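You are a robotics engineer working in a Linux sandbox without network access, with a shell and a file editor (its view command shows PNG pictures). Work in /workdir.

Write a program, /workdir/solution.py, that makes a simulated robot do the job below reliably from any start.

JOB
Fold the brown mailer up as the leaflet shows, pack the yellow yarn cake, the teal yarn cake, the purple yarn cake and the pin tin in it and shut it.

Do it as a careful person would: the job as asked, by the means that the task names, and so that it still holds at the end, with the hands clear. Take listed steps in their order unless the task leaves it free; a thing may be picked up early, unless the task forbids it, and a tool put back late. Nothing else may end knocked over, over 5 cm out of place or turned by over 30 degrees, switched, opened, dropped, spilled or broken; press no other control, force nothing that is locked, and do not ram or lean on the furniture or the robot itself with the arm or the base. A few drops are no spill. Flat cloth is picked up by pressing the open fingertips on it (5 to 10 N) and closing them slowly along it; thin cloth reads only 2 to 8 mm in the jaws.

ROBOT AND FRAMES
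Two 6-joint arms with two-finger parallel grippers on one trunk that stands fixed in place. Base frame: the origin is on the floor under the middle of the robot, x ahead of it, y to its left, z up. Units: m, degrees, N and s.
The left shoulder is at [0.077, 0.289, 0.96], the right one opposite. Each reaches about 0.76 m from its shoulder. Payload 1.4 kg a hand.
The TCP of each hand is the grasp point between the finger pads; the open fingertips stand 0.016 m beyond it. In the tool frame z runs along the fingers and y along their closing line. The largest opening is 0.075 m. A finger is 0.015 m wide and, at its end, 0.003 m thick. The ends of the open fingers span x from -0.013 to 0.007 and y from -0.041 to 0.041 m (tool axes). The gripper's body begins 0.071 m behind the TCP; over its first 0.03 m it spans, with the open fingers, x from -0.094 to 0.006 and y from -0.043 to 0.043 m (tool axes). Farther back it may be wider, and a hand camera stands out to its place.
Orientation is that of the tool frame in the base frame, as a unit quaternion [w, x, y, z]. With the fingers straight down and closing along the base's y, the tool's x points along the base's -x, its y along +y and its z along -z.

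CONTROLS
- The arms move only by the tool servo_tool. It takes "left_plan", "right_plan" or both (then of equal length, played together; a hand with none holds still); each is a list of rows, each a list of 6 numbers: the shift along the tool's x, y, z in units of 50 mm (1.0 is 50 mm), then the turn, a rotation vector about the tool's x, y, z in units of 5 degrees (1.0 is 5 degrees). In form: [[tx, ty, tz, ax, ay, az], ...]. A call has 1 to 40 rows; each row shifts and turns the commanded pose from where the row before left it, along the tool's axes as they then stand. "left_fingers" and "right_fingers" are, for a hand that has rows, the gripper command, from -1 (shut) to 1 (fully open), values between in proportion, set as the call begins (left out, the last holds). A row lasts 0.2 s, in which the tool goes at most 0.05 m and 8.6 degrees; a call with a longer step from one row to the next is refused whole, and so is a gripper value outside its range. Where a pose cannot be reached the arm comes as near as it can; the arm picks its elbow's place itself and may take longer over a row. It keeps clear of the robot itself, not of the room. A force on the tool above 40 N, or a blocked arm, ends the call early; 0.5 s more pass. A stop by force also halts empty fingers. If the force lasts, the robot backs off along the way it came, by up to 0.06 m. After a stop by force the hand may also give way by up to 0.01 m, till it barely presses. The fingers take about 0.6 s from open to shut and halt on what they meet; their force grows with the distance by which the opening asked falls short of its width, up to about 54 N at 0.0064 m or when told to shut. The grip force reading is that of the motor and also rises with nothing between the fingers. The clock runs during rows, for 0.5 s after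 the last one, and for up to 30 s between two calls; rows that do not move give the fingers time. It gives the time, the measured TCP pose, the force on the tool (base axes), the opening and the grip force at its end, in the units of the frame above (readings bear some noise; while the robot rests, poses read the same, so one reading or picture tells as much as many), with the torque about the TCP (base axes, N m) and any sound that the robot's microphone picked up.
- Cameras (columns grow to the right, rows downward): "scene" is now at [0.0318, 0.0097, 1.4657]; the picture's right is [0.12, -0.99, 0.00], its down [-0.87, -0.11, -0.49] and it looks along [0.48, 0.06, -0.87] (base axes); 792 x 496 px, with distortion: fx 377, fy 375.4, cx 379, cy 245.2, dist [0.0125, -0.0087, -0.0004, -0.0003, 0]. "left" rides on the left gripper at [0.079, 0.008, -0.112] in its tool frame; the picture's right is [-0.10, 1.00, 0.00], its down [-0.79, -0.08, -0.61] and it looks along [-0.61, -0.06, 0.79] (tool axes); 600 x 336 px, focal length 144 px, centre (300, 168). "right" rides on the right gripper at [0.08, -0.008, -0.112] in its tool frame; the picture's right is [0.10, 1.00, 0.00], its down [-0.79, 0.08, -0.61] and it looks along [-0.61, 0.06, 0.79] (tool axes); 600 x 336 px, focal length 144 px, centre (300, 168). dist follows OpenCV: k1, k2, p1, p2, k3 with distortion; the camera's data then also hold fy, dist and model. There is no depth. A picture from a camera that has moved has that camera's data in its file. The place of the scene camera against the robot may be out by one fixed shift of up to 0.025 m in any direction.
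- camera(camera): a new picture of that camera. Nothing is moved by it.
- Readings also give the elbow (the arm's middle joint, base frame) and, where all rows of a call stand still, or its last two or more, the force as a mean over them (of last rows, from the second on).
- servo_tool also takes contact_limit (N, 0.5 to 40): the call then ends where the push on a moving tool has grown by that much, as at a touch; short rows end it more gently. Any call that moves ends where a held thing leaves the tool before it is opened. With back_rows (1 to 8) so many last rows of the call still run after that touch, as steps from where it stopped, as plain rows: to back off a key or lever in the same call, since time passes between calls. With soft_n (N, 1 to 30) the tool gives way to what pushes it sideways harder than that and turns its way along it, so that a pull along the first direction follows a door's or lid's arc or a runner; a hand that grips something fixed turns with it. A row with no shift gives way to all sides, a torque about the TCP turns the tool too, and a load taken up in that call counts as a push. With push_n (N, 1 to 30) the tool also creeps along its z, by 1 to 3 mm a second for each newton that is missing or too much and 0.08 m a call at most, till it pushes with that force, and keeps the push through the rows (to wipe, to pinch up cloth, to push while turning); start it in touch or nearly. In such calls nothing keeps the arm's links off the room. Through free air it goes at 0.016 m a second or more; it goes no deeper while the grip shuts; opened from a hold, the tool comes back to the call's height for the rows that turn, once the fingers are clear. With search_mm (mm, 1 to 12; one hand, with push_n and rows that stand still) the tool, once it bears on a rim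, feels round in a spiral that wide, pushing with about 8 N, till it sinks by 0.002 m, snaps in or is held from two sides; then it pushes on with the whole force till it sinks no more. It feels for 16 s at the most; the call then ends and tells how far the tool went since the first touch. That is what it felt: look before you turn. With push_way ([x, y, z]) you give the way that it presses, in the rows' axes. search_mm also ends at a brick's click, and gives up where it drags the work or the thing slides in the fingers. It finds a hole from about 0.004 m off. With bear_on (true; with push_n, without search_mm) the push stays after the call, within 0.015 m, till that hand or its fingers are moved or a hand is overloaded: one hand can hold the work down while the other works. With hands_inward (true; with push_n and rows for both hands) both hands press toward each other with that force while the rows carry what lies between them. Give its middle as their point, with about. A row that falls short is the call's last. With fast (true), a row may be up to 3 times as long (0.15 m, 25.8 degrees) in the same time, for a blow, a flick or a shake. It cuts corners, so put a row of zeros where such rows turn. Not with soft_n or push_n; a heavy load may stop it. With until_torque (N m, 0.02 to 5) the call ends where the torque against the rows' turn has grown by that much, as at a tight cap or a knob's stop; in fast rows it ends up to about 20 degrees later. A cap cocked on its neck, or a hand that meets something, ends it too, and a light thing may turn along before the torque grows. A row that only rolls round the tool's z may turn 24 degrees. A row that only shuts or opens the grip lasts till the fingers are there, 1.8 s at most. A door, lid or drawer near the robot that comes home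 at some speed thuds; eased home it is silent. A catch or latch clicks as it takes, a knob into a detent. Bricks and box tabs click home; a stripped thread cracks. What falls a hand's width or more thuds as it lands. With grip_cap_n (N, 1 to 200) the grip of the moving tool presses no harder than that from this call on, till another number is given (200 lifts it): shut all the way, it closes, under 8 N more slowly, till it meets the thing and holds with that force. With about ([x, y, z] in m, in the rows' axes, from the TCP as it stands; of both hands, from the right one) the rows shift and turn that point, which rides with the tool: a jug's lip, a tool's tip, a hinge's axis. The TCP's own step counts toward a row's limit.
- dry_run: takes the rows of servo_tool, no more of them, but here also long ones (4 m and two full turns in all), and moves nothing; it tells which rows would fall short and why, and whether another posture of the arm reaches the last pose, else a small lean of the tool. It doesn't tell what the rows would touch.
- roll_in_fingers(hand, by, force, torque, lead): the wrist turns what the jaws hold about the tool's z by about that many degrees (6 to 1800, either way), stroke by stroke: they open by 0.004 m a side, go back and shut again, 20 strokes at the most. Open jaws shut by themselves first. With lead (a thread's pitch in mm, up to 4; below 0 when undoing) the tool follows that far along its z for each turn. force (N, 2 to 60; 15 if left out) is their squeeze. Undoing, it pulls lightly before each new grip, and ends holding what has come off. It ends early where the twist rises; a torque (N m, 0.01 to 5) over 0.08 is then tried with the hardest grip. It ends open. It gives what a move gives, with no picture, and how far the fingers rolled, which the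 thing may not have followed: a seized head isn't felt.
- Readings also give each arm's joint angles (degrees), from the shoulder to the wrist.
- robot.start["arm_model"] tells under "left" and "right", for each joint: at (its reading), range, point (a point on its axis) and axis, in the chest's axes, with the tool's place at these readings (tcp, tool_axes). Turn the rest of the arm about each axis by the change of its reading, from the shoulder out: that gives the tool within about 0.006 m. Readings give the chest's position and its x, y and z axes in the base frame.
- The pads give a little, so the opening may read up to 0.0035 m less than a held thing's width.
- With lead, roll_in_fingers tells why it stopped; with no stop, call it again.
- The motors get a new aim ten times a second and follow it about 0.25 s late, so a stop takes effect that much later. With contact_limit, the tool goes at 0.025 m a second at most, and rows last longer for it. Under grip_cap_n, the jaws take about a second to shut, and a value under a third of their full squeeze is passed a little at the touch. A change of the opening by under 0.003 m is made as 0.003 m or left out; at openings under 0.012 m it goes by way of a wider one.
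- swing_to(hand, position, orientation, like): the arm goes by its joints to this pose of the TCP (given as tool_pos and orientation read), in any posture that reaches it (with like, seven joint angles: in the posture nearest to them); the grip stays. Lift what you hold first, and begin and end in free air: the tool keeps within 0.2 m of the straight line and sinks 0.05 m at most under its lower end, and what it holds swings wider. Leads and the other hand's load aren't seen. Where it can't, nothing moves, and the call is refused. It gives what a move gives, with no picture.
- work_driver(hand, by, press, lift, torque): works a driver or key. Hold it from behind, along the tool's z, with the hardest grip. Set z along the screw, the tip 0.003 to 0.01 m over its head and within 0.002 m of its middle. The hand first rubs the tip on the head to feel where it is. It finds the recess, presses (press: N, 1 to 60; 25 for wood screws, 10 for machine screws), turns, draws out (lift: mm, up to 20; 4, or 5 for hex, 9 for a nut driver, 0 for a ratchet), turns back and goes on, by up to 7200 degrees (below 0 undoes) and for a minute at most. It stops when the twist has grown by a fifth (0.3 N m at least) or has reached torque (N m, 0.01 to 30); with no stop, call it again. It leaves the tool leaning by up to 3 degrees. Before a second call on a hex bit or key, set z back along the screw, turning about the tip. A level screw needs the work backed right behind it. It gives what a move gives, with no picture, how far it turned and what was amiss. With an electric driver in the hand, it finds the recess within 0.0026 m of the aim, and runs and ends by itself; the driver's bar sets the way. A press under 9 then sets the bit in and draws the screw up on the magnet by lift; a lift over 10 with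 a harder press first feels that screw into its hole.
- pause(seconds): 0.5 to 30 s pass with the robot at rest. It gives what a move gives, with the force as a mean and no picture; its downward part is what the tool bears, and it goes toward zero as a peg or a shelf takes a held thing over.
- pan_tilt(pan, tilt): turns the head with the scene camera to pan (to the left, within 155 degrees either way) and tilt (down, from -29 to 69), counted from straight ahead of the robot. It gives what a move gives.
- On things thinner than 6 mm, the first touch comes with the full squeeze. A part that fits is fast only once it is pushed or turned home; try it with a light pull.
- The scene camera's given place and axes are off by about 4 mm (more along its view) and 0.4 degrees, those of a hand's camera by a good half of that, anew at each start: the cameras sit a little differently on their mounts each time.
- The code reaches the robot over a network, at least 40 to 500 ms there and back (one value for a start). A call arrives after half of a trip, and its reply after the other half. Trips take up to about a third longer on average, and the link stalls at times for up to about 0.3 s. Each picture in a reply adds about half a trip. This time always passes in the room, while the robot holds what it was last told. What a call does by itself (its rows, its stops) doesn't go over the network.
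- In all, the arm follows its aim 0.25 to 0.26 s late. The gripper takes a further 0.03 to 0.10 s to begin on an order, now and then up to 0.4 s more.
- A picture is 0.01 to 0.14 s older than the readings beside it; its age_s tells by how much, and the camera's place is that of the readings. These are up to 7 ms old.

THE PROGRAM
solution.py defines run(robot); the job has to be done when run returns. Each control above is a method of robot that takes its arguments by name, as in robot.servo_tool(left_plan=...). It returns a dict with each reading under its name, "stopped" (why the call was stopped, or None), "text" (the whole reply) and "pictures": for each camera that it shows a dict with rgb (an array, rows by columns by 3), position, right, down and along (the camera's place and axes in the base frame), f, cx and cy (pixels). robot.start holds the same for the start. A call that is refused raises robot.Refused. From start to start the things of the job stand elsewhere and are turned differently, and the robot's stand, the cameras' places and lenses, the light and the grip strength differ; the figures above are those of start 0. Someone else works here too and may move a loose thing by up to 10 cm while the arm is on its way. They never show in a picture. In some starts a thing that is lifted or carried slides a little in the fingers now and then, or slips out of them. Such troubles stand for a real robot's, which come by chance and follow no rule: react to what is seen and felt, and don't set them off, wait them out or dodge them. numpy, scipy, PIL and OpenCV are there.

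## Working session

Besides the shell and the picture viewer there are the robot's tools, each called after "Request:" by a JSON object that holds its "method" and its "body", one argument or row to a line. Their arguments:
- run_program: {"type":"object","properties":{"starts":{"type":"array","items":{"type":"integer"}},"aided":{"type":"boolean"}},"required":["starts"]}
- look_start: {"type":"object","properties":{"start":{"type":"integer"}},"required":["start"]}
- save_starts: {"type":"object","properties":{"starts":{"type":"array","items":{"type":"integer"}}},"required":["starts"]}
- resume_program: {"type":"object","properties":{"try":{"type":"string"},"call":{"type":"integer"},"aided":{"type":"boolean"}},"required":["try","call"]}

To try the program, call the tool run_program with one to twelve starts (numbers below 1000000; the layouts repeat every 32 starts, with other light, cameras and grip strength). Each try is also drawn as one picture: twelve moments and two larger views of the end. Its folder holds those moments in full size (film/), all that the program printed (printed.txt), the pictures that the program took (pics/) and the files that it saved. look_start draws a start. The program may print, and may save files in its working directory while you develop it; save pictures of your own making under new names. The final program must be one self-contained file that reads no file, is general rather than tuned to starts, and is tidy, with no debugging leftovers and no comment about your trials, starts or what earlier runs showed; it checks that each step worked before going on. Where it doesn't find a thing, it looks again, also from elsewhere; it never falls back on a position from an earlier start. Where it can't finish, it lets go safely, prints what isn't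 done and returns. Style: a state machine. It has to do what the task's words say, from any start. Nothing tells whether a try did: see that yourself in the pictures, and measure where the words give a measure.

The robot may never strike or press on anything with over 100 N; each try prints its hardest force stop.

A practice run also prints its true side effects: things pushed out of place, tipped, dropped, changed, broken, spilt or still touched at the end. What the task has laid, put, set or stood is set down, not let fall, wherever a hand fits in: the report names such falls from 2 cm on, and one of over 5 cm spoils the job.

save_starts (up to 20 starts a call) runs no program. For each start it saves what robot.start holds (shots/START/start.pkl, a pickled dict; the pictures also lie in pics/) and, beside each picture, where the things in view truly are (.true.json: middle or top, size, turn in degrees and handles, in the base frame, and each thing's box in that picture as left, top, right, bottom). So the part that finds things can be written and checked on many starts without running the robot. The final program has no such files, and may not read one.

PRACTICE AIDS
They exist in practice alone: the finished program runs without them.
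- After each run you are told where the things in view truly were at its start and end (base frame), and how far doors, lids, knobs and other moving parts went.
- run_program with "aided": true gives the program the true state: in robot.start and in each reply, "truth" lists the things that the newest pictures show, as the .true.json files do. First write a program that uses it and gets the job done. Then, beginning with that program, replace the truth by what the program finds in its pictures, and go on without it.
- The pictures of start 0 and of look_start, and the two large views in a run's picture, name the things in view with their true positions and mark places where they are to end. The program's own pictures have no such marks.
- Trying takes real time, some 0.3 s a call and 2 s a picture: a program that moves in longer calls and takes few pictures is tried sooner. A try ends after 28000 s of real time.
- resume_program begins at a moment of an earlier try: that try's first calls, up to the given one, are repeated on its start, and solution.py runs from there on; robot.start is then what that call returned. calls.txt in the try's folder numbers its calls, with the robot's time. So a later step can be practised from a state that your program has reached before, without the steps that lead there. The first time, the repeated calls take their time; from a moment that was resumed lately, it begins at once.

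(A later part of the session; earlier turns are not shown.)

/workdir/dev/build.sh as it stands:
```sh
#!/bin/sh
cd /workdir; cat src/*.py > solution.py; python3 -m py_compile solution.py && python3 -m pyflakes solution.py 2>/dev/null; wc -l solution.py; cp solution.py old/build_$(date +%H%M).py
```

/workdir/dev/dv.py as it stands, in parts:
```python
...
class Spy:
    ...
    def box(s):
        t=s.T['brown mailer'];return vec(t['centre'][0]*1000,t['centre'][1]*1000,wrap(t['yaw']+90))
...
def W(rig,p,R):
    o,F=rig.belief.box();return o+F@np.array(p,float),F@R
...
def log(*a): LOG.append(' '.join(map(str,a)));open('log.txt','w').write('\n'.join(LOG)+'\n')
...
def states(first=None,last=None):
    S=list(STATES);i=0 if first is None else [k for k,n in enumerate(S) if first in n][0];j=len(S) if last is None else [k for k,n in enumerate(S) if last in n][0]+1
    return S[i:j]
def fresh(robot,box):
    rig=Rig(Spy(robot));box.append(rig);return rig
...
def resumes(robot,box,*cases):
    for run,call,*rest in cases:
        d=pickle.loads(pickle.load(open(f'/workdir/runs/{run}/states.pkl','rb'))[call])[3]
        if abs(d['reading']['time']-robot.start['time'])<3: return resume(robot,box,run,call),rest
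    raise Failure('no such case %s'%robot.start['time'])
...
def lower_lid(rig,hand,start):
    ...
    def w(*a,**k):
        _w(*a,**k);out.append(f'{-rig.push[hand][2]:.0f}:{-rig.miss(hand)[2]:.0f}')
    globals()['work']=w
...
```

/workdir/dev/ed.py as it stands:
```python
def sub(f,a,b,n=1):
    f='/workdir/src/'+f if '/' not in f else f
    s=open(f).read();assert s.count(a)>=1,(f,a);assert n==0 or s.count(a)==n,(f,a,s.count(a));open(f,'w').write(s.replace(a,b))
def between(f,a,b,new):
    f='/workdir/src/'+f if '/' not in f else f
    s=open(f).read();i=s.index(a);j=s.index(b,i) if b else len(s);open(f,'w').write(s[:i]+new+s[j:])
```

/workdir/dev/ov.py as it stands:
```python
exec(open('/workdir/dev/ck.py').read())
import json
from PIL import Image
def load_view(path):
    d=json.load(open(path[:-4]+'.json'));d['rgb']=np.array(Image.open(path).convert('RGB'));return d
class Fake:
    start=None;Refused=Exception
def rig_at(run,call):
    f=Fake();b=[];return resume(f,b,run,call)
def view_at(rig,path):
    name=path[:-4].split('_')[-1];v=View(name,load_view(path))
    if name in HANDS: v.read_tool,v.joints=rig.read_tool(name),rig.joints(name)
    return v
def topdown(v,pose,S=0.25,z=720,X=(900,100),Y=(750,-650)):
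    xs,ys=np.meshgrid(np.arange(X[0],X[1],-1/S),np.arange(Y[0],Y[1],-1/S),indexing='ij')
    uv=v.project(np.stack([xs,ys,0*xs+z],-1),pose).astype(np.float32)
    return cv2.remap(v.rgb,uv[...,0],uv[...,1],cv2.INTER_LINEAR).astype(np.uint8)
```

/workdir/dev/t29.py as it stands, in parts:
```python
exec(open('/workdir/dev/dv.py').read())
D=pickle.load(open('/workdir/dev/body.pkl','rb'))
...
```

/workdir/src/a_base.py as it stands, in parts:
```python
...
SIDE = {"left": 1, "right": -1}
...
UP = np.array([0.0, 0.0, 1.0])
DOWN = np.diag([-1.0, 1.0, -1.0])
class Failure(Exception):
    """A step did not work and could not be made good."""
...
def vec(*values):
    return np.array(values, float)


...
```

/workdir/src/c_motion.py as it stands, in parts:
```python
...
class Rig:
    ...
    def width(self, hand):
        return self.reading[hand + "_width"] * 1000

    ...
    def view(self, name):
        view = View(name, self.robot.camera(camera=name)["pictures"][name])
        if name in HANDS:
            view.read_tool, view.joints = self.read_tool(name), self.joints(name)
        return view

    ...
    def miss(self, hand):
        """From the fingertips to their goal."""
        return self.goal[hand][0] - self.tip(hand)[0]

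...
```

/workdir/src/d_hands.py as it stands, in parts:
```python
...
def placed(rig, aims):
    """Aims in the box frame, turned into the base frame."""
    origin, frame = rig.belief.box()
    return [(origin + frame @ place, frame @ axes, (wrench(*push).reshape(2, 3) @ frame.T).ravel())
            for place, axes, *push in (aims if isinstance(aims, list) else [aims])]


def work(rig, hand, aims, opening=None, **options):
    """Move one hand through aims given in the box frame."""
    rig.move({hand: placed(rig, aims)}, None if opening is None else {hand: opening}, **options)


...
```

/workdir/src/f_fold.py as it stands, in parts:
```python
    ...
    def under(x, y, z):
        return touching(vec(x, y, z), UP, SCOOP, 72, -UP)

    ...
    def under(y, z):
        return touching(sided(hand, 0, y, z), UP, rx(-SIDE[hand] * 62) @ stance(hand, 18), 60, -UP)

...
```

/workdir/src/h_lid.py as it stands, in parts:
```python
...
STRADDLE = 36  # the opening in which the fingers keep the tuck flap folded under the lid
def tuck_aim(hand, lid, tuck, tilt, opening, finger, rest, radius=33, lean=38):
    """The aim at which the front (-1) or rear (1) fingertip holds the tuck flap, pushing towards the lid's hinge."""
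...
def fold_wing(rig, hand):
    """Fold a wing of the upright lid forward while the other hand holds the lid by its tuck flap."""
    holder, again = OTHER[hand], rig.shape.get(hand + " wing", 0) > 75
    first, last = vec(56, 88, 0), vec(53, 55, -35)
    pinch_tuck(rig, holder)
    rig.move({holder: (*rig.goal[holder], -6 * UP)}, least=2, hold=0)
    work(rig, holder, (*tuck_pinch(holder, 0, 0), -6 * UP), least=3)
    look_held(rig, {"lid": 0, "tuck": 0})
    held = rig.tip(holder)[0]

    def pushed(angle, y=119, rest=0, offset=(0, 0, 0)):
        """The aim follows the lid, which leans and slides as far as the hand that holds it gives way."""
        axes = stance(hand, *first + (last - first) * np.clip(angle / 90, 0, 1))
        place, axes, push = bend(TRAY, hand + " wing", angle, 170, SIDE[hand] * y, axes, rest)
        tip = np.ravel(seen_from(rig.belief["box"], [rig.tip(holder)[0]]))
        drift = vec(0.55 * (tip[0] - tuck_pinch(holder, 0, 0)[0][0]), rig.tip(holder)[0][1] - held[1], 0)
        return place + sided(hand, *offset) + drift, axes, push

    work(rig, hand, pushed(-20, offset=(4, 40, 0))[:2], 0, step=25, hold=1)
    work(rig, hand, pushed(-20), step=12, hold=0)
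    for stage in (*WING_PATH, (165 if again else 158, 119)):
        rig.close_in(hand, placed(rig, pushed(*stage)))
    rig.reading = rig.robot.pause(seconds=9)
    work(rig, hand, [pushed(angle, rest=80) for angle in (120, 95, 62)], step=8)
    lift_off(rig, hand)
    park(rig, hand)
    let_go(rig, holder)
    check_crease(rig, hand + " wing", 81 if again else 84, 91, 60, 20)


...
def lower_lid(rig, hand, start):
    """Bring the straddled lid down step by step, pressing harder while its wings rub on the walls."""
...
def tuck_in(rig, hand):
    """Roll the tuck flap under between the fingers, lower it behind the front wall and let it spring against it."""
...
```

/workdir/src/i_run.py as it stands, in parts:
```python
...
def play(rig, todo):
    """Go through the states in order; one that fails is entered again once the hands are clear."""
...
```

```bash
cd /workdir; cat src/d_hands.py; cat dev/t38.py dev/t37.py; tail -60 runs/154_start454/log.txt
```

```text
# ---------------------------------------------------------------- ways of using the hands

def stance(hand, lean=0, toward=0, heading=0):
    """Tool axes in the box frame.

    The hand leans towards the robot (toward = 0) or its own side (90).  The fingers close from left
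    to right (heading = 0) or from front to back (90, their broad side turned to the other hand).
    """
    mirror = np.diag([1.0, -SIDE[hand], 1.0])
    return mirror @ rz(toward) @ ry(-lean) @ rz(heading - toward) @ mirror @ DOWN


def sided(hand, x, y, z):
    """A point or direction, its y counted towards the hand's own side."""
    return vec(x, SIDE[hand] * y, z)


def above(pose, height):
    return pose[0] + UP * height, pose[1]


def touching(point, normal, axes, opening=0, finger=None):
    """The pose in which a fingertip just touches a surface at this point.

    Of open fingers it is the one that lies in the direction given as finger.
    """
    x, y, _ = axes.T @ normal
    if finger is None:
        return point + normal * (6.5 * abs(x) + 3 * abs(y)), axes
    closing = axes[:, 1] * np.sign(axes[:, 1] @ finger)
    return point + normal * (6.5 * abs(x) + 1.5 * abs(y)) - closing * (opening / 2 + 1.5), axes


def placed(rig, aims):
    """Aims in the box frame, turned into the base frame."""
    origin, frame = rig.belief.box()
    return [(origin + frame @ place, frame @ axes, (wrench(*push).reshape(2, 3) @ frame.T).ravel())
            for place, axes, *push in (aims if isinstance(aims, list) else [aims])]


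def work(rig, hand, aims, opening=None, **options):
    """Move one hand through aims given in the box frame."""
    rig.move({hand: placed(rig, aims)}, None if opening is None else {hand: opening}, **options)


def follow(rig, hand, aims):
    """As work, but aim by aim, pushing the harder the farther the fingers fall behind."""
    extra = np.zeros(3)
    for place, axes, push in placed(rig, aims):
        rig.move({hand: (place, axes, push + wrench(extra))}, step=6, least=2, hold=0)
        extra = np.clip(extra + 0.1 * rig.miss(hand), -3, 3)


def reaches(rig, hand, poses):
    """Whether the hand gets to all these poses without stretching or folding its arm to the utmost."""
    return all(miss < 1 and 42 < joints[2] < 165 for joints, miss in (rig.solve(hand, pose) for pose in poses))


def parking(hand):
    return sided(hand, 270, 400, 950), DOWN


def park(rig, *hands):
    """Take the hands aside, out of the head camera's way."""
    rig.move({hand: parking(hand) for hand in hands}, step=40, hold=0)
    for hand in hands:
        if not rig.exact[hand]:
            rig.swing(hand, parking(hand))


def lift_off(rig, hand, distance=70):
    """Take the push off and draw the fingers back the way they point, unless that leads to the robot's body."""
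    place, axes = rig.goal[hand]
    away = 1.2 * UP if axes[0, 2] > 0.8 else unit(UP - axes[:, 2])
    rig.move({hand: [(place, axes), (place + UP * 8, axes), (place + away * distance, axes)]}, step=15, least=2, hold=0)


def let_go(rig, hand, opening=30):
    """Take the push off, open the fingers, draw them back and park the hand."""
    rig.move({hand: rig.tip(hand)}, least=3, hold=1)
    rig.move({hand: rig.goal[hand]}, {hand: opening}, hold=3, grip_cap_n=200)
    lift_off(rig, hand)
    park(rig, hand)


def hold_down(rig, hand, x, y, axes, opening=0):
    """Pin the card to the table with the fingertips; set apart, they also keep it from turning."""
    pose = touching(sided(hand, x, y, CARD), UP, axes)
    work(rig, hand, above(pose, 25), opening, step=30)
    work(rig, hand, above(pose, 1), step=8, hold=1)
    work(rig, hand, (*pose, -18 * UP), least=4)


def pinch(rig, hand, approach, grip, opening, force, thickness=CARD):
    """Lower the open fingers astride a wall and shut them on it."""
    work(rig, hand, approach, opening, step=30)
    work(rig, hand, grip, step=10)
    rig.settle([hand], 1.2, 3)
    work(rig, hand, grip, 0, hold=7, grip_cap_n=force)
    if not thickness / 2 < rig.width(hand) < thickness + 5:
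        raise Failure(f"the {hand} hand did not get hold of the card")
exec(open('/workdir/dev/ov.py').read())
run=sys.argv[1];a,b=int(sys.argv[2]),int(sys.argv[3])
S=pickle.load(open(f'runs/{run}/states.pkl','rb'))
for c in range(a,b+1):
    if c not in S: continue
    r=rig_at(run,c);o,F=r.belief.box()
    print(c,*[f"{h[0]}{F.T@(r.tip(h)[0]-o)} m{F.T@r.miss(h) if r.goal[h] else ''} F{(F.T@r.push[h][:3])}" for h in HANDS if r.tip(h)[0][2]<945])
exec(open('/workdir/dev/looks.py').read())
run=sys.argv[1];prev=None
for c in sorted(snaps(run)):
    if not int(sys.argv[2])<=c<=int(sys.argv[3]): continue
    T=pickle.loads(snaps(run)[c])[1]
    v=[(n,*(vec(*T[n]['centre'][:2])*1000).round(),T[n]['yaw']) for n in ('brown mailer','yellow yarn cake') if n in T]
    if v!=prev: print(c,*[f'{a} {b} {c} {d}' for a,b,c,d in v]);prev=v
  [483] box[414. -22.   0.] e[-12.9   0.3   0. ]
   packed pin tin [20. 58.] 0
  [484] box[414. -22.   0.] e[-12.9   0.3   0. ]
[484] t1042 >> pack the second thing
  [493] took purple yarn cake left w40.6 at [269.3 180.8] e [-10.7  -3.2] off [-0.8  0.   0.4]
  [495] box[414. -22.   0.] e[-12.9   0.2   0.1]
  [506] box[411. -21.   1.] e[-14.4   0.4   0. ]
   packed purple yarn cake [-3.6 21.1] 0
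  [507] box[411. -21.   1.] e[-14.7   0.3   0.1]
  [507] tow [396.3 -20.7   1.1] [403. -20.   0.]
  [518] box[414. -20.   0.] e[-13.5   0.2  -0.3]
[518] t1104 >> pack the third thing
  [527] took yellow yarn cake right w41.3 at [ 325.2 -413.2] e [-13.8  -0.2] off [-0.1  0.   2. ]
  [529] box[414. -20.   0.] e[-13.5   0.2  -0.3]
  [540] box[414. -20.   0.] e[-13.5   0.2  -0.4]
   packed yellow yarn cake [ 18. -20.] 0
  [541] box[414. -20.   0.] e[-13.5   0.2  -0.3]
[541] t1141 >> pack the fourth thing
  [550] took teal yarn cake right w41.6 at [ 539.4 -437.7] e [-12.6  -1.7] off [3.9 0.  2.5]
  [552] box[414. -20.   0.] e[-13.5   0.1  -0.3]
  [563] box[411. -20.  -1.] e[-14.7  -0.3   0.5]
   packed teal yarn cake [ -3.1 -54.1] 0
  [564] box[411. -20.  -1.] e[-14.8  -0.4   0.5]
[564] t1179 >> fold the left wing
  [573] box[408. -21.   0.] e[-13.2  -0.3  -0.6]
  [594] box[409. -19.  -1.] e[-13.7  -0.2   0.3] Lw:91/91
  [595] box[409. -19.  -1.] e[-13.8  -0.1   0.3]
[595] t1241 >> fold the right wing
  [603] box[408. -19.   0.] e[-14.   -0.4  -0.7] lid:2/1 tuck:-2/-2
  [624] box[408. -20.   0.] e[-14.    0.4  -0.7] Rw:96/98
  [625] box[408. -20.   0.] e[-14.2   0.4  -0.9]
  [625] tow [393.8 -19.6  -0.9] [403. -20.   0.]
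  [639] box[418. -18.   1.] e[-13.4  -0.2  -0.5]
[639] t1331 >> fold the tuck flap
  [647] box[418. -19.   1.] e[-13.3   0.5  -0.5] Ri:88/90
  [665] box[415. -14.   2.] e[-13.4  -0.3  -0.2] Rr:91/90 tuck:?/63
  [668] close True lid:0.7/2 tuck:62.4/61
[668] t1400 >> tuck the lid in
  [669] box[415. -14.   2.] e[-13.4  -0.3  -0.1]
  [672] close True lid:0.7/2 tuck:62.4/61
  [673] box[415. -14.   2.] e[-13.3  -0.3  -0.1]
  [681] box[415. -14.   2.] e[-13.3  -0.3  -0.1] tuck:62/61
   lower 2:7 3:6 5:-6 2:-6 2:-7 2:-3
  [713] box[433. -17.   1.] e[-13.4   0.5  -0.3] tuck:54/90 lid:?/89
  [716] close True lid:53.2/54 tuck:54.0/53
Could not tuck the lid in: the tuck flap did not go in behind the front wall
[716] t1503 >> tuck the lid in
  [717] box[433. -17.   1.] e[-13.4   0.3  -0.3] lid:53/89
  [720] close True lid:53.2/54 tuck:54.0/53
Could not tuck the lid in: the lid hangs too low for the fingers to roll its tuck flap under
[720] t1510 >> tuck the lid in
  [721] box[433. -17.   1.] e[-13.3   0.4  -0.3]
  [724] close True lid:53.2/54 tuck:54.0/53
Could not tuck the lid in: the lid hangs too low for the fingers to roll its tuck flap under
[724] t1518 >> tuck the lid in
  [725] box[433. -17.   1.] e[-13.3   0.4  -0.3]
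  [728] close True lid:53.2/54 tuck:54.0/53
Could not tuck the lid in: the lid hangs too low for the fingers to roll its tuck flap under
Not done: tuck the lid in; press the lid shut
END call 728
```

```bash
cd /workdir; for r in 154_start454 154_start461 154_start464 154_start504; do echo $r; grep -n -A8 "tuck the lid in" runs/$r/log.txt | head -12; done; python3 dev/t38.py 154_start454 684 712; cat src/d_looks.py | head -150
```

```text
154_start454
121:[668] t1400 >> tuck the lid in
122-  [669] box[415. -14.   2.] e[-13.4  -0.3  -0.1]
123-  [672] close True lid:0.7/2 tuck:62.4/61
124-  [673] box[415. -14.   2.] e[-13.3  -0.3  -0.1]
125-  [681] box[415. -14.   2.] e[-13.3  -0.3  -0.1] tuck:62/61
126-   lower 2:7 3:6 5:-6 2:-6 2:-7 2:-3
127-  [713] box[433. -17.   1.] e[-13.4   0.5  -0.3] tuck:54/90 lid:?/89
128-  [716] close True lid:53.2/54 tuck:54.0/53
129:Could not tuck the lid in: the tuck flap did not go in behind the front wall
130:[716] t1503 >> tuck the lid in
131-  [717] box[433. -17.   1.] e[-13.4   0.3  -0.3] lid:53/89
132-  [720] close True lid:53.2/54 tuck:54.0/53
154_start461
124:[684] t1399 >> tuck the lid in
125-  [685] box[400. -23.   1.] e[-1.5  2.5  0.3] tuck:?/68
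126-  [688] close True lid:0.4/2 tuck:62.8/62
127-  [689] box[400. -23.   1.] e[-1.5  2.5  0.2] tuck:?/62
128-  [697] box[399. -25.   1.] e[-0.7  2.8  0.3] tuck:63/62
129-   ![713] stopped in row 4 (left hand): the held thing left the tool; the commanded pose is now the measured one ['stopped in row 4 (left hand): the held thing left the tool; the commanded pose is now the measured one']
130-   ![719] stopped in row 4 (left hand): the held thing left the tool; the commanded pose is now the measured one ['stopped in row 4 (left hand): the held thing left the tool; the commanded pose is now the measured one']
131-   ![720] stopped in row 1 (left hand): the held thing left the tool; the commanded pose is now the measured one ['stopped in row 1 (left hand): the held thing left the tool; the commanded pose is now the measured one']
132-   lower 2:1 2:4 2:4 3:0 2:-4 2:-3
154_start464
112:[623] t1408 >> tuck the lid in
113-  [624] box[403. -16.   1.] e[-1.7 -3.   0.7] tuck:?/69
114-  [627] close True lid:-1.5/-0 tuck:65.4/65
115-  [628] box[403. -16.   1.] e[-1.8 -3.1  0.7] tuck:?/65
116-  [634] box[403. -16.   1.] e[-2.  -2.8  0.7]
117-   lower 2:2 2:3 2:4 2:-1 2:-2 2:-3
118-  [665] box[401. -14.   1.] e[-1.2 -2.7  0.3] lid:?/86 tuck:?/90
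119-  [668] close True lid:91.3/89 tuck:88.2/90
120-[668] t1508 >> press the lid shut
154_start504
129:[717] t1445 >> tuck the lid in
130-  [718] box[401. -21.   0.] e[-1.1  1.   0.7] tuck:?/70
131-  [721] close True lid:-1.5/-1 tuck:64.7/64
132-  [722] box[401. -21.   0.] e[-1.2  1.   0.7] tuck:?/64
133-  [729] box[401. -20.   1.] e[-1.6  0.5 -0.3] tuck:65/64 Ri:89/90
134-   ![745] stopped in row 4 (left hand): the held thing left the tool; the commanded pose is now the measured one ['stopped in row 4 (left hand): the held thing left the tool; the commanded pose is now the measured one']
135-   lower 2:3 2:4 2:3 3:-1 2:-6 2:-1
136-  [762] box[406. -18.   0.] e[-1.6  1.1  0.5] Rr:90/90 lid:?/95 tuck:?/90
137-  [766] close True lid:91.4/89 tuck:88.0/90
685 l[ 48.8   4.9 180.7] m[-0.5 -0.1  0.4] F[-0.1  0.  -0. ] r[ -8.1 -93.9  40.7] m[ 1.1 -0.9  0.3] F[ 0.  0. -7.]
686 l[ 32.4   5.1 172. ] m[-1.  -0.2 -3.1] F[-0.1 -0.  -0.3] r[ -8.1 -94.   40.7] m[ 1.1 -0.8  0.3] F[ 0.  0. -7.]
687 l[ 28.1   5.  156.4] m[-0.3 -0.1  2.5] F[ 0.4  0.  -1.3] r[ -8.1 -94.   40.7] m[ 1.1 -0.8  0.3] F[ 0.  0. -7.]
688 l[ 28.7   6.2 150. ] m[-0.2 -1.3 -2.1] F[ 1.  -0.  -2.5] r[ -8.1 -94.   40.7] m[ 1.1 -0.8  0.3] F[ 0.  0. -7.]
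689 l[ 30.3   6.  137.3] m[ 0.2 -1.1 -0.4] F[ 1.9  0.  -4. ] r[ -8.1 -94.   40.7] m[ 1.1 -0.8  0.3] F[ 0.  0. -7.]
690 l[ 26.4   6.2 135.1] m[-1.5 -1.3  1.5] F[ 2.  -0.  -4.2] r[ -8.1 -93.9  40.7] m[ 1.1 -0.9  0.3] F[ 0.  0. -7.]
691 l[ 25.    4.4 140. ] m[-0.1  0.5 -3.4] F[ 0.  0. -1.] r[ -8.1 -93.9  40.6] m[ 1.1 -0.9  0.4] F[ 0.  0. -7.]
692 l[ 24.5   4.4 141.7] m[ 0.5  0.5 -5.1] F[ 0.  0. -1.] r[ -7.  -94.4  41.6] m[-1.1  0.5 -1. ] F[0. 0. 0.]
693 l[ 24.4   4.2 142. ] m[ 0.6  0.7 -5.4] F[ 0.  0. -1.] r[ -6.8 -93.8  42.1] m[-1.3 -0.1 -1.5] F[0. 0. 0.]
694 l[ 24.3   3.9 142.7] m[ 0.6  1.  -6.2] F[ 0.  0. -1.] r[ -5.9 -92.4 127.7] m[-2.2 -1.6 -3.1] F[0. 0. 0.]
695 l[ 24.2   3.6 143.2] m[ 0.7  1.3 -6.6] F[ 0.  0. -1.]
696 l[  6.1   3.7 136.1] m[ 4.3  1.2 -7.2] F[ 0.   0.  -1.5]
697 l[ -8.1   3.9 126. ] m[ 6.1  1.  -5.9] F[ 0.   0.  -3.2]
698 l[-29.2   6.5 103.3] m[16.5 -1.6  5.9] F[ 0.   0.  -4.5]
699 l[-35.3   6.2  90.4] m[14.  -1.4  6.3] F[ 0.   0.  -1.9]
700 l[-37.8   5.2  75.8] m[10.3 -0.3  7. ] F[ 0.   0.  -1.5]
701 l[-37.1   2.5  65.3] m[5.9 2.4 2.6] F[ 0.   0.  -1.5]
702 l[-41.1   3.   57.5] m[8.8 1.9 4.6] F[ 0.  0. -6.]
703 l[-42.6   4.   60.7] m[7.7 0.9 2.6] F[ 0.  0. -6.]
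704 l[-42.4   5.5  65. ] m[ 6.4 -0.6  2.4] F[ 0.  0. -6.]
705 l[-44.6   5.   66.8] m[ 1.3 -0.1 -1.5] F[ 0.  0. -6.]
707 l[-45.7   5.1  64.3] m[ 2.2 -0.2 -2.7] F[ 0.  0. -8.]
709 l[-48.2   5.5  62.3] m[ 4.7 -0.6 -0.7] F[  0.   0. -14.]
710 l[-38.9   0.4  70. ] m[-4.5  4.4 -7.2] F[0. 0. 0.]
711 l[-37.8  25.5 131.9] m[-2.6  2.1 -3. ] F[0. 0. 0.]
712


# ---------------------------------------------------------------- looking

GAZES = [((20, 110, 110), rz(-30)), ((70, 40, 60), ry(-25) @ rz(-70)), ((-20, 30, 55), rx(-30) @ rz(-90)),
         ((30, 140, 55), rx(-30)), ((60, 20, 55), rx(-25) @ ry(-20) @ rz(20)), ((-20, 60, 60), ry(15) @ rz(-20))]
HEAD_POSES = ((0, 62), (0, 50), (-22, 62), (22, 62))


def glances(rig):
    """Pictures of the head camera from one pose of the head after another; the first is its usual one."""
    for pan, tilt in HEAD_POSES:
        if rig.head != (pan, tilt):
            rig.reading, rig.head = rig.robot.pan_tilt(pan=pan, tilt=tilt), (pan, tilt)
        yield rig.view("scene")


def overviews(rig):
    """Pictures of the hands' cameras from above their own halves of the table."""
    for x, hand in itertools.product((330, 430), HANDS):
        rig.move({hand: (sided(hand, x, 270, 900), stance(hand, 15))}, step=30, hold=3)
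        view = rig.view(hand)
        park(rig, hand)
        yield view


def look(rig, *guesses, spread=10):
    """Find the mailer anew, since it may have been moved.

    Each guess holds angles that creases may now have; where the outline leaves it open, the first one stands.
    """
    guesses = guesses or ({},)
    for count, view in enumerate(glances(rig)):
        trials = []
        for guess in guesses:
            trials.append(rig.belief.copy())
            trials[-1].reset(WHERE["box"], rig.belief["box"], (3, 3, 1))
            trials[-1].expect({**dict.fromkeys(CREASES, 0), **rig.shape}, 3 if rig.shape else 0.01)
            trials[-1].expect(dict.fromkeys(rig.locked, 90), 0.1)
            trials[-1].expect(guess, spread)
        *place, yaw = rig.belief["box"]
        reach, turned = (300, 88) if count else (140, 32)
        match = match_mailer(view, trials[0], place, (reach, reach), yaw + np.arange(-turned, turned + 1, 4))
        if np.any(np.abs(match - rig.belief["box"]) > (9, 9, 5)):
            for trial in trials[:]:
                trials.append(trial.copy())
                trials[-1].reset(WHERE["box"], match, (8, 8, 3))
        shares = [trial.update(view, gauge=False) + 0.01 * (i == 0) for i, trial in enumerate(trials)]
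        if max(shares) > 0.4:
            best = int(np.argmax(shares))
            rig.belief, rig.seen, angles = trials[best], view, trials[best].angles()
            rig.shape.update({name: angles[name] for name in guesses[best % len(guesses)]})
            return angles
    raise Failure("the mailer is not to be seen")


def look_closely(rig, view, *guesses):
    """Measure the guessed creases in the picture of a hand's camera; tells whether it showed the mailer."""
    trials = [rig.belief.copy() for _ in guesses]
    for trial, guess in zip(trials, guesses):
        trial.reset(WHERE["box"], trial["box"], (3, 3, 1))
        trial.expect(guess, 8)
    shares = [trial.update(view, gauge=False) + 0.01 * (i == 0) for i, trial in enumerate(trials)]
    if max(shares) > 0.4:
        rig.shape.update({name: trials[np.argmax(shares)].angles()[name] for name in guesses[0]})
    return max(shares) > 0.4


def look_from_side(rig, *guesses):
    """As look, and then along the lid's creases with a hand's camera, since the head sees too little of them."""
    look(rig, *guesses)
    for hand in HANDS[::-1]:
        pose = placed(rig, (sided(hand, 80, 290, 70), stance(hand, 25, 40, 40)))[0][:2]
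        if rig.site.headroom(pose) < 0 or not reaches(rig, hand, [pose]):
            continue
        rig.move({hand: pose}, step=30, hold=3)
        view = rig.view(hand)
        park(rig, hand)
        if look_closely(rig, view, *guesses):
            return rig.shape
    raise Failure("the mailer is not to be seen from its side")


def survey(rig):
    """Find the flat blank wherever it lies, the table's edges and the leaflet."""
    park(rig, *HANDS)
    for view in glances(rig):
        belief = rig.belief.copy()
        belief.reset(WHERE["box"], HANDY, (100, 100, 30))
        belief.reset(WHERE["box"], match_mailer(view, belief, (420, -50), (240, 320), range(-180, 180, 4)), (20, 20, 4))
        if belief.update(view) > 0.4 and (leaflet := find_leaflet(view, belief)):
            rig.belief, rig.site = belief, Site(belief["table"][0], find_table(view, belief), leaflet)
            return
    raise Failure("the blank and the leaflet are not to be seen")


def gaze_poses(rig, hand):
    """Poses over the flat blank that bend the arm in many ways, within its reach and clear of the leaflet."""
    origin, frame = rig.belief.box()
    anchor, mirror = origin + frame @ vec(50, 0, 0) - vec(50, 0, 0), np.diag([1.0, SIDE[hand], 1.0])
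    anchor[0] = np.clip(anchor[0], 330, 400)
    for _ in range(20):
        poses = [(anchor + mirror @ place, mirror @ axes @ mirror @ DOWN) for place, axes in GAZES]
        if min(rig.site.off_leaflet(place + HULL @ axes.T).min() for place, axes in poses) < 25:
            anchor[0] -= 12
        elif reaches(rig, hand, poses):
            return poses
        else:
            anchor += sided(hand, -3, 15, 0)
    raise Failure(f"the {hand} hand has no room to look at the blank")


def calibrate(rig):
    """Look at the flat blank with all three cameras, which shows the arms' and the cameras' errors."""
    look(rig)
    belief = rig.belief.copy()
    belief.reset(WHERE["box"], belief["box"], (25, 25, 3))
    belief.update(rig.seen)
    for hand in HANDS:
        fitted = 0
        for pose in gaze_poses(rig, hand):
            rig.move({hand: pose}, {hand: 0}, step=30, hold=3)
            trial = belief.copy()
            if trial.update(rig.view(hand)) > 0.45:
                belief, fitted = trial, fitted + 1
        park(rig, hand)
        if fitted < 4:
            raise Failure(f"the {hand} hand's camera did not make out the blank")
    before, rig.belief = rig.belief, belief
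    try:
        place = belief["box"]
        look(rig)
        if np.any(np.abs(rig.belief["box"] - place) > (4, 4, 1.5)):
            raise Failure("the blank was moved while the arms were gauged")
    except Failure:
        rig.belief = before
        raise
    leaflet = find_leaflet(rig.seen, rig.belief)
    if leaflet is not None:
        rig.site = Site(rig.belief["table"][0], find_table(rig.seen, rig.belief), leaflet)
```

```bash
cd /workdir; python3 dev/t38.py 154_start464 646 662 | cut -c1-75; python3 dev/t38.py 154_start504 741 760 | cut -c1-75; grep -h "lower " runs/15[0-4]*/log.txt runs/14*/log.txt; ls runs/154_start454/film; cat runs/154_start454/calls.txt | sed -n 690,712p | cut -c1-200
```

```text
646 l[ 30.8   6.5 137.3] m[-2.3 -1.6  0.4] F[ 0.  0. -1.] r[ -5.2 -95.7  40
647 l[ 30.1   6.7 137.7] m[-1.7 -1.8  0.1] F[ 0.  0. -1.] r[ -3.9 -95.9  41
648 l[ 29.8   6.6 138.2] m[-1.3 -1.7 -0.5] F[ 0.  0. -1.] r[ -1.6 -90.9 129
649 l[ 29.3   6.5 138.8] m[-0.8 -1.7 -1. ] F[ 0.  0. -1.]
650 l[  7.9   7.7 132.5] m[ 5.2 -2.9 -2. ] F[ 0.   0.  -1.5]
651 l[ -4.2   7.9 124.9] m[ 4.1 -3.  -3.2] F[ 0.   0.  -1.5]
652 l[-15.6   8.  114.2] m[ 4.1 -3.2 -3.5] F[ 0.   0.  -1.9]
653 l[-24.1   7.   97.2] m[ 3.5 -2.2  0.6] F[ 0.   0.  -2.4]
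654 l[-30.5   5.4  81.3] m[ 3.2 -0.5  2. ] F[ 0.   0.  -1.6]
655 l[-34.1   5.2  65.4] m[ 2.9 -0.3  2.5] F[ 0.   0.  -1.5]
656 l[-35.7   4.8  60.6] m[3.4 0.1 1.6] F[ 0.  0. -6.]
657 l[-36.1   6.1  60.3] m[ 1.3 -1.3  3. ] F[ 0.  0. -6.]
658 l[-37.5   8.4  60.4] m[ 1.6 -3.5  7. ] F[ 0.  0. -6.]
659 l[-41.4  10.2  58. ] m[-1.9 -5.3  7.3] F[ 0.  0. -6.]
661 l[-41.6  10.4  56.9] m[-1.8 -5.5  4.7] F[ 0.  0. -8.]
662 l[-40.2   3.9  65. ] m[-3.2  0.9 -2.2] F[0. 0. 0.]
741 l[ 29.7   4.6 136.2] m[-0.7  0.3  1.7] F[ 0.  0. -1.] r[ -6.2 -96.6  41
742 l[ 29.7   4.5 136.3] m[-0.7  0.4  1.6] F[ 0.  0. -1.] r[ -6.4 -92.8  41
743 l[ 29.6   4.5 136.6] m[-0.6  0.4  1.3] F[ 0.  0. -1.] r[ -3.4 -89.9 131
744 l[ 29.2   4.3 137. ] m[-0.2  0.6  0.9] F[ 0.  0. -1.]
746 l[  8.9   6.2 133.5] m[ 4.6 -1.3 -2.8] F[ 0.   0.  -1.5]
747 l[ -4.5   6.4 125.9] m[ 4.7 -1.6 -4. ] F[ 0.   0.  -1.8]
748 l[-17.2   6.8 113.7] m[ 5.9 -2.  -2.8] F[ 0.   0.  -2.5]
749 l[-28.2   7.1  96.8] m[ 7.6 -2.2  1.1] F[ 0.   0.  -2.7]
750 l[-35.8   6.5  77.7] m[ 8.5 -1.6  5.7] F[ 0.   0.  -1.7]
751 l[-34.    3.5  66.9] m[2.8 1.4 1. ] F[ 0.   0.  -1.5]
752 l[-31.3   1.3  64.5] m[-1.   3.5 -2.4] F[ 0.  0. -6.]
753 l[-32.8   3.5  62.5] m[-2.1  1.4  0.8] F[ 0.  0. -6.]
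754 l[-37.5  10.6  57.9] m[ 1.5 -5.7  9.5] F[ 0.  0. -6.]
755 l[-41.4  11.9  58.1] m[-2.  -7.   7.1] F[ 0.  0. -6.]
757 l[-41.9  11.9  57.2] m[-1.6 -7.   4.4] F[ 0.  0. -8.]
758 l[-42.3   4.   64.9] m[-1.1  0.8 -2.1] F[0. 0. 0.]
759 l[-35.7  25.  132.7] m[-4.7  2.7 -3.8] F[0. 0. 0.]
   lower 2:1 2:4 2:5 3:2 3:-5 2:-5
   lower 2:4 2:5 3:3 4:-2 2:-8 2:-1
   lower 2:2 2:4 2:5 3:1 3:-4 2:-3
   lower 2:5 3:4 3:2 3:-2 2:-7 2:-1
   lower 2:7 3:6 4:-2 3:-5 2:2 2:15 6:14 9:12 9:11
   lower 2:3 2:3 2:2 2:-1 2:-4 2:-1
   lower 2:4 2:4 3:3 3:-5 2:-9 2:2
   lower 2:7 3:6 5:-6 2:-6 2:-7 2:-3
   lower 2:1 2:4 2:4 3:0 2:-4 2:-3
   lower 2:2 2:3 2:4 2:-1 2:-2 2:-3
   lower 2:3 2:4 2:3 3:-1 2:-6 2:-1
   lower 2:5 2:5 3:2 3:-2 2:-8 2:1
   lower 2:4 2:4 3:2 3:-0 2:-8 2:-1
   lower 2:4 2:4 3:3 3:-3 2:-4 2:-3
   lower 2:4 2:5 3:3 3:-4 2:-7 2:1
   lower 2:3 2:4 3:3 3:0 2:-4 2:-5
   lower 2:6 3:6 4:1 4:-4 2:-1 2:3
   lower 2:2 2:4 2:4 3:1 3:-7 2:-1
   lower 2:5 3:5 4:-0 3:-3 2:-6 2:3
   lower 2:5 2:7 4:2 4:0 3:-8 2:-3
   lower 2:2 2:4 2:3 3:0 2:-4 2:-0
   lower 2:1 2:4 2:6 3:3 3:-4 2:-1
   lower 2:2 2:5 2:5 3:0 3:-3 2:-4
00_0s.png
01_302s.png
02_515s.png
03_790s.png
04_1005s.png
05_1079s.png
06_1141s.png
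07_1180s.png
08_1304s.png
09_1423s.png
10_1504s.png
11_1526s.png
690 1440.6 s servo_tool
691 1442.8 s servo_tool
692 1444.5 s servo_tool
693 1446.0 s servo_tool
694 1448.7 s servo_tool
695 1451.6 s servo_tool
696 1453.1 s servo_tool
697 1454.6 s servo_tool
698 1456.0 s servo_tool
699 1457.5 s servo_tool
700 1459.0 s servo_tool
701 1460.5 s servo_tool
702 1462.2 s servo_tool
703 1464.3 s servo_tool
704 1466.8 s servo_tool
705 1468.3 s servo_tool
706 1470.0 s servo_tool
707 1477.7 s pause
708 1479.4 s servo_tool
709 1487.1 s pause
710 1489.0 s servo_tool
711 1491.7 s servo_tool
712 1495.4 s servo_tool
```

```bash
cd /workdir; cp -r src old/src_1220; grep -n "wing\|tuck" src/a_base.py | head -20; grep -n "STIFF\b\|def spring" -A3 src/f_fold.py | head -30
python3 - <<'E'
exec(open('/workdir/dev/ed.py').read())
between('src/h_lid.py','def lower_lid(','def tuck_in(','''def lower_lid(rig, hand, start):
    """Bring the straddled lid down step by step, pressing harder while its wings rub on the walls.

    Where the flap lifts the fingers away from the lid's hinge, they close further and fold it back under.
    """
    hinge, push, opening = placed(rig, (vec(54, SIDE[hand] * 10, 54.6), DOWN))[0][0], 1.5, STRADDLE
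    for lid in (*np.linspace(start, 73, 7), 73, 73, 73):
        lifted = np.linalg.norm(rig.tip(hand)[0] - hinge) - np.linalg.norm(rig.goal[hand][0] - hinge)
        if lifted > 2.5 and opening > 24:
            opening -= 3.5
        work(rig, hand, (*tuck_aim(hand, lid, 118, lid - 28, STRADDLE, -1, 62)[:2], -push * UP), opening, step=8, least=2, hold=0)
        lag = -rig.miss(hand)[2]
        push = np.clip(push + (lag - 2) / 3, 1.5, 9 if lid > 45 else 3)
        if lid == 73 and lag < 5:
            break
    if lag > 10:
        raise Failure("the lid does not go down")


''')
E
sed -n '/^def lower_lid/,/^def shut_lid/p' src/h_lid.py; cat dev/ed.py
```

```text
141:        "tuck": ("lid", (211.5, 0), (0, -1), whole([(211.5, 82), (238, 82), (248, 79.3), (255.3, 72), (258, 62)])),
145:    wing = [(109, 87.2), (111, 97), (120, 109), (135, 122), (155, 131), (191, 131), (205, 87.2)]
153:                ("wing", "lid", 87.2, wing)):
6:STIFF = {"front": 3.1, "back": 3.1, "lid": 2.8, "tuck": 2.6, "ear": 0.8, "wing": 1.1}  # N mm for a degree
7-
8-
9:def spring(stiffness, angle, rest=0):
10-    """The torque (N mm) with which a crease resists at this angle: it yields beyond some ten degrees."""
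11-    return stiffness * max(0, min(angle - rest, 0.42 * angle + 6))
12-
--
19:    force = spring(STIFF[name.split()[-1]], angle, rest) / radius + extra
20-    return *touching(frame @ vec(x, y, 0) + shift, -frame[:, 2], axes, opening, finger), force * frame[:, 2]
21-
22-
--
145:        force = (spring(STIFF["front"], angle, rest) / 45 + extra) * ry(angle) @ UP
146-        return corner - 6.5 * axes[:, 0] + ry(-slant)[:, 0] * opening / 2, axes, force
147-
148-    place, axes, _ = pushed(max(rest - 8, 15))
def lower_lid(rig, hand, start):
    """Bring the straddled lid down step by step, pressing harder while its wings rub on the walls.

    Where the flap lifts the fingers away from the lid's hinge, they close further and fold it back under.
    """
    hinge, push, opening = placed(rig, (vec(54, SIDE[hand] * 10, 54.6), DOWN))[0][0], 1.5, STRADDLE
    for lid in (*np.linspace(start, 73, 7), 73, 73, 73):
        lifted = np.linalg.norm(rig.tip(hand)[0] - hinge) - np.linalg.norm(rig.goal[hand][0] - hinge)
        if lifted > 2.5 and opening > 24:
            opening -= 3.5
        work(rig, hand, (*tuck_aim(hand, lid, 118, lid - 28, STRADDLE, -1, 62)[:2], -push * UP), opening, step=8, least=2, hold=0)
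        lag = -rig.miss(hand)[2]
        push = np.clip(push + (lag - 2) / 3, 1.5, 9 if lid > 45 else 3)
        if lid == 73 and lag < 5:
            break
    if lag > 10:
        raise Failure("the lid does not go down")


def tuck_in(rig, hand):
    """Roll the tuck flap under between the fingers, lower it behind the front wall and let it spring against it."""
    rest = lid_angle(rig)
    if rest > 55 and rig.shape["tuck"] > 84:
        return
    if rest > 45:
        raise Failure("the lid hangs too low for the fingers to roll its tuck flap under")
    upright = rest < 12
    if upright:
        arrange(rig, LOCKED)
        hold_side(rig, OTHER[hand])
    first = tuck_aim(hand, rest, 50, rest - 10, 46, -1, 62)
    work(rig, hand, above(first, 60), 46, step=30)
    work(rig, hand, first, step=8)
    rig.settle([hand], 1, 3)
    for lid, tuck, tilt in ((6, 65, -12), (7, 80, -14), (7, 97, -17), (8, 114, -20)):
        work(rig, hand, tuck_aim(hand, rest + lid, tuck, rest + tilt, 46, -1, 62), step=6)
    last = tuck_aim(hand, rest + 9, 116, rest - 20, STRADDLE, -1, 62)
    work(rig, hand, last, STRADDLE, hold=3)
    work(rig, hand, (*last[:2], -UP), least=3)
    if upright:
        let_go(rig, OTHER[hand])
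    lower_lid(rig, hand, rest + 10)
    for lid, tilt, opening in ((79, 36, STRADDLE), (82, 20, 37), (84, 0, 39), (88, -6, 54)):
        work(rig, hand, lid_aim(hand, lid, tilt, opening, 6), opening, step=8)
    press_lid(rig, hand, 54)
    if lid_angle(rig) < 55 or rig.shape["tuck"] < 84:
        raise Failure("the tuck flap did not go in behind the front wall")


def shut_lid(rig, hand):
def sub(f,a,b,n=1):
    f='/workdir/src/'+f if '/' not in f else f
    s=open(f).read();assert s.count(a)>=1,(f,a);assert n==0 or s.count(a)==n,(f,a,s.count(a));open(f,'w').write(s.replace(a,b))
def between(f,a,b,new):
    f='/workdir/src/'+f if '/' not in f else f
    s=open(f).read();i=s.index(a);j=s.index(b,i) if b else len(s);open(f,'w').write(s[:i]+new+s[j:])
```

```bash
cd /workdir; python3 - <<'E'
exec(open('/workdir/dev/ed.py').read())
sub('src/h_lid.py','''        if lifted > 2.5 and opening > 24:
            opening -= 3.5
''','''        if STRADDLE - 1.3 * lifted < opening - 3:
            opening = max(STRADDLE - 1.3 * lifted, 23)
''')
sub('src/h_lid.py','165 if again else 158','165 if again else 156')
sub('dev/dv.py',"out.append(f'{-rig.push[hand][2]:.0f}:{-rig.miss(hand)[2]:.0f}')","out.append(f'{-rig.push[hand][2]:.0f}:{-rig.miss(hand)[2]:.0f}:r{np.linalg.norm(rig.tip(hand)[0]-W(rig,(54,10,54.6),np.eye(3))[0]):.0f}:w{rig.width(hand):.0f}')")
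E
cat > solution.py <<'E'
exec(open('/workdir/dev/dv.py').read())
@dev
def run(robot,box):
    rig,r=resumes(robot,box,('154_start454',668,0))
    _w=work
    def w(rig_,h,*a,**k):
        _w(rig_,h,*a,**k)
        if h=='left' and rig.tip('right')[0][2]>930 or (h=='left' and rig.tip('right')[0][1]<-230):
            rig.view('right');rig.view('scene');log('     ',rig.robot.n,{n:rig.robot.fresh.get(n) for n in ('lid','tuck')},rig.robot.box())
    globals()['work']=w
    play(rig,states("tuck the lid"))
E
```

```text
(no output)
```

Request:
{"method": "resume_program", "body": {
  "try": "154_start454",
  "call": 668,
  "aided": true
}}

```text
start 454: the program ran to its end; ended at 1504 s after 76 calls; force stops 0; side effects: none; picture: runs/155_start454/film.png
truly, at the start (base frame, m): brown mailer middle [0.435, -0.224, 0.721], turned 5.0 degrees; yellow yarn cake middle [0.339, -0.413, 0.734], turned -60.0 degrees; brown mailer inside top [0.435, -0.22, 0.723], turned 5.0 degrees; teal yarn cake middle [0.552, -0.436, 0.734], turned -26.0 degrees; purple yarn cake middle [0.324, 0.18, 0.734], turned 131.0 degrees; pin tin middle [0.458, 0.139, 0.73], turned 139.0 degrees; brown mailer left lid wing middle [0.316, -0.073, 0.721], turned to 0.0 degrees (shut 90.0, open 0.0); brown mailer tuck flap middle [0.415, 0.01, 0.721], turned to -0.0 degrees (shut 90.0, open 0.0); brown mailer left front ear middle [0.324, -0.313, 0.721], turned to -0.0 degrees (shut 90.0, open 0.0); brown mailer left wall top middle [0.281, -0.238, 0.721], turned to 0.0 degrees (shut 90.0, open 0.0); brown mailer left outer wall middle [0.311, -0.235, 0.721], turned to -0.0 degrees (shut 90.0, open 0.0); brown mailer left inner wall middle [0.252, -0.24, 0.721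], turned to 0.0 degrees (shut 90.0, open 0.0); brown mailer lid middle [0.422, -0.065, 0.721], turned to -0.0 degrees (shut 90.0, open 0.0); brown mailer front wall middle [0.442, -0.304, 0.721], turned to 0.0 degrees (shut 90.0, open 0.0); brown mailer left back ear middle [0.311, -0.156, 0.721], turned to 0.0 degrees (shut 90.0, open 0.0); brown mailer back wall middle [0.429, -0.144, 0.721], turned to -0.0 degrees (shut 90.0, open 0.0)
truly, at the end (base frame, m): brown mailer middle [0.42, -0.009, 0.721], turned -90.0 degrees; yellow yarn cake middle [0.446, -0.023, 0.737], turned -14.0 degrees; brown mailer inside top [0.424, -0.009, 0.723], turned -90.0 degrees; teal yarn cake middle [0.418, -0.065, 0.737], turned 20.0 degrees; purple yarn cake middle [0.417, 0.014, 0.737], turned 101.0 degrees; pin tin middle [0.442, 0.054, 0.733], turned 95.0 degrees; brown mailer right wall top middle [0.42, -0.104, 0.775], turned to 89.9 degrees (shut 90.0, open 0.0); brown mailer right front ear middle [0.389, -0.104, 0.747], turned to 89.5 degrees (shut 90.0, open 0.0); brown mailer left wall top middle [0.419, 0.087, 0.774], turned to 91.6 degrees (shut 90.0, open 0.0); brown mailer left front ear middle [0.388, 0.086, 0.747], turned to 89.5 degrees (shut 90.0, open 0.0); brown mailer right outer wall middle [0.42, -0.107, 0.748], turned to 89.5 degrees (shut 90.0, open 0.0); brown mailer left outer wall middle [0.419, 0.09, 0.748], turned to 89.5 degrees (shut 90.0, open 0.0); brown mailer right inner wall middle [0.42, -0.1, 0.749], turned to 89.3 degrees (shut 90.0, open 0.0); brown mailer right lid wing middle [0.421, -0.094, 0.753], turned to 95.6 degrees (shut 90.0, open 0.0); brown mailer left inner wall middle [0.419, 0.083, 0.748], turned to 87.6 degrees (shut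 90.0, open 0.0); brown mailer left lid wing middle [0.419, 0.078, 0.753], turned to 91.2 degrees (shut 90.0, open 0.0)
truly, parts that move: brown mailer left lid wing turns from 90 (shut) to 0 (open) degrees: 0 at the start, 0 to 153.6 on the way, 91.2 at the end; brown mailer tuck flap turns from 90 (shut) to 0 (open) degrees: -0 at the start, -4 to 123.5 on the way, 88 at the end; brown mailer left front ear turns from 90 (shut) to 0 (open) degrees: -0 at the start, -0.8 to 150.7 on the way, 89.5 at the end; brown mailer left wall top turns from 90 (shut) to 0 (open) degrees: 0 at the start, -0.2 to 94 on the way, 91.6 at the end; brown mailer left outer wall turns from 90 (shut) to 0 (open) degrees: -0 at the start, -0.1 to 90.6 on the way, 89.5 at the end; brown mailer left inner wall turns from 90 (shut) to 0 (open) degrees: 0 at the start, 0 to 140.4 on the way, 87.6 at the end; brown mailer lid turns from 90 (shut) to 0 (open) degrees: -0 at the start, -29.9 to 91.5 on the way, 91.5 at the end; brown mailer front wall turns from 90 (shut) to 0 (open) degrees: 0 at the start, 0 to 139.5 on the way, 89.4 at the end
The mailer is folded, packed and shut.
END call 744
```

```bash
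cd /workdir; cat runs/155_start454/log.txt | cut -c1-200
```

```text
[668] t1400 >> tuck the lid in
  [669] box[415. -14.   2.] e[-13.4  -0.3  -0.2] Lo:90/90 Lr:92/90 Li:88/90 Lfe:90/90 Lw:91/91 Ro:90/90 Rr:91/90 Ri:88/90 Rfe:90/90 Rw:96/97 front:?/90 back:?/90 tuck:?/68 Lbe:?/90 Rbe:?/90
  [672] close True lid:0.7/2 tuck:62.4/62
  [673] box[415. -14.   2.] e[-13.4  -0.3  -0.2] tuck:?/62
  [679] box[415. -15.   2.] e[-13.2   0.4  -0.1] front:90/90 back:91/90 tuck:62/62
   ![695] stopped in row 2 (left hand): the held thing left the tool; the commanded pose is now the measured one ['stopped in row 2 (left hand): the held thing left the tool; the commanded pose is now
      698 {'lid': 9.7, 'tuck': 123.5} [410. -16.   2.]
      701 {'lid': 19.5, 'tuck': 123.5} [410. -16.   2.]
      704 {'lid': 29.2, 'tuck': 123.3} [410. -16.   2.]
      707 {'lid': 44.4, 'tuck': 120.5} [411. -16.   2.]
   ![708] stopped in row 4 (left hand): the held thing left the tool; the commanded pose is now the measured one ['stopped in row 4 (left hand): the held thing left the tool; the commanded pose is now
      711 {'lid': 63.6, 'tuck': 120.7} [413. -17.   2.]
      714 {'lid': 71.6, 'tuck': 115.3} [419. -16.   2.]
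      717 {'lid': 79.1, 'tuck': 110.0} [424. -16.   2.]
   lower 2:8:r94:w25 3:8:r95:w25 3:9:r95:w25 3:5:r96:w25 3:-5:r95:w23 2:-5:r94:w23 2:-1:r91:w22
      720 {'lid': 74.8, 'tuck': 103.8} [426. -17.   3.]
      723 {'lid': 80.9, 'tuck': 96.4} [422. -13.   2.]
      726 {'lid': 91.3, 'tuck': 88.2} [416.  -8.   1.]
      729 {'lid': 91.5, 'tuck': 88.0} [420.  -8.   0.]
      732 {'lid': 91.5, 'tuck': 88.0} [420.  -8.   0.]
      736 {'lid': 91.5, 'tuck': 88.0} [420.  -9.   0.]
  [740] box[420.  -9.   0.] e[-14.6   0.5   0.1] lid:?/74 tuck:?/90
  [744] close True lid:91.5/90 tuck:88.0/90
[744] t1504 >> press the lid shut
The mailer is folded, packed and shut.
END call 744
```

```bash
cd /workdir; sh dev/build.sh; wc solution.py; python3 -c "import solution" && python3 -m pyflakes solution.py 2>&1 | head; grep -n "open(\|pickle\|truth" solution.py; cp solution.py old/solution_1253.py
```

```text
2102 solution.py
  2102  13553 101593 solution.py
python3.13: No module named pyflakes
```

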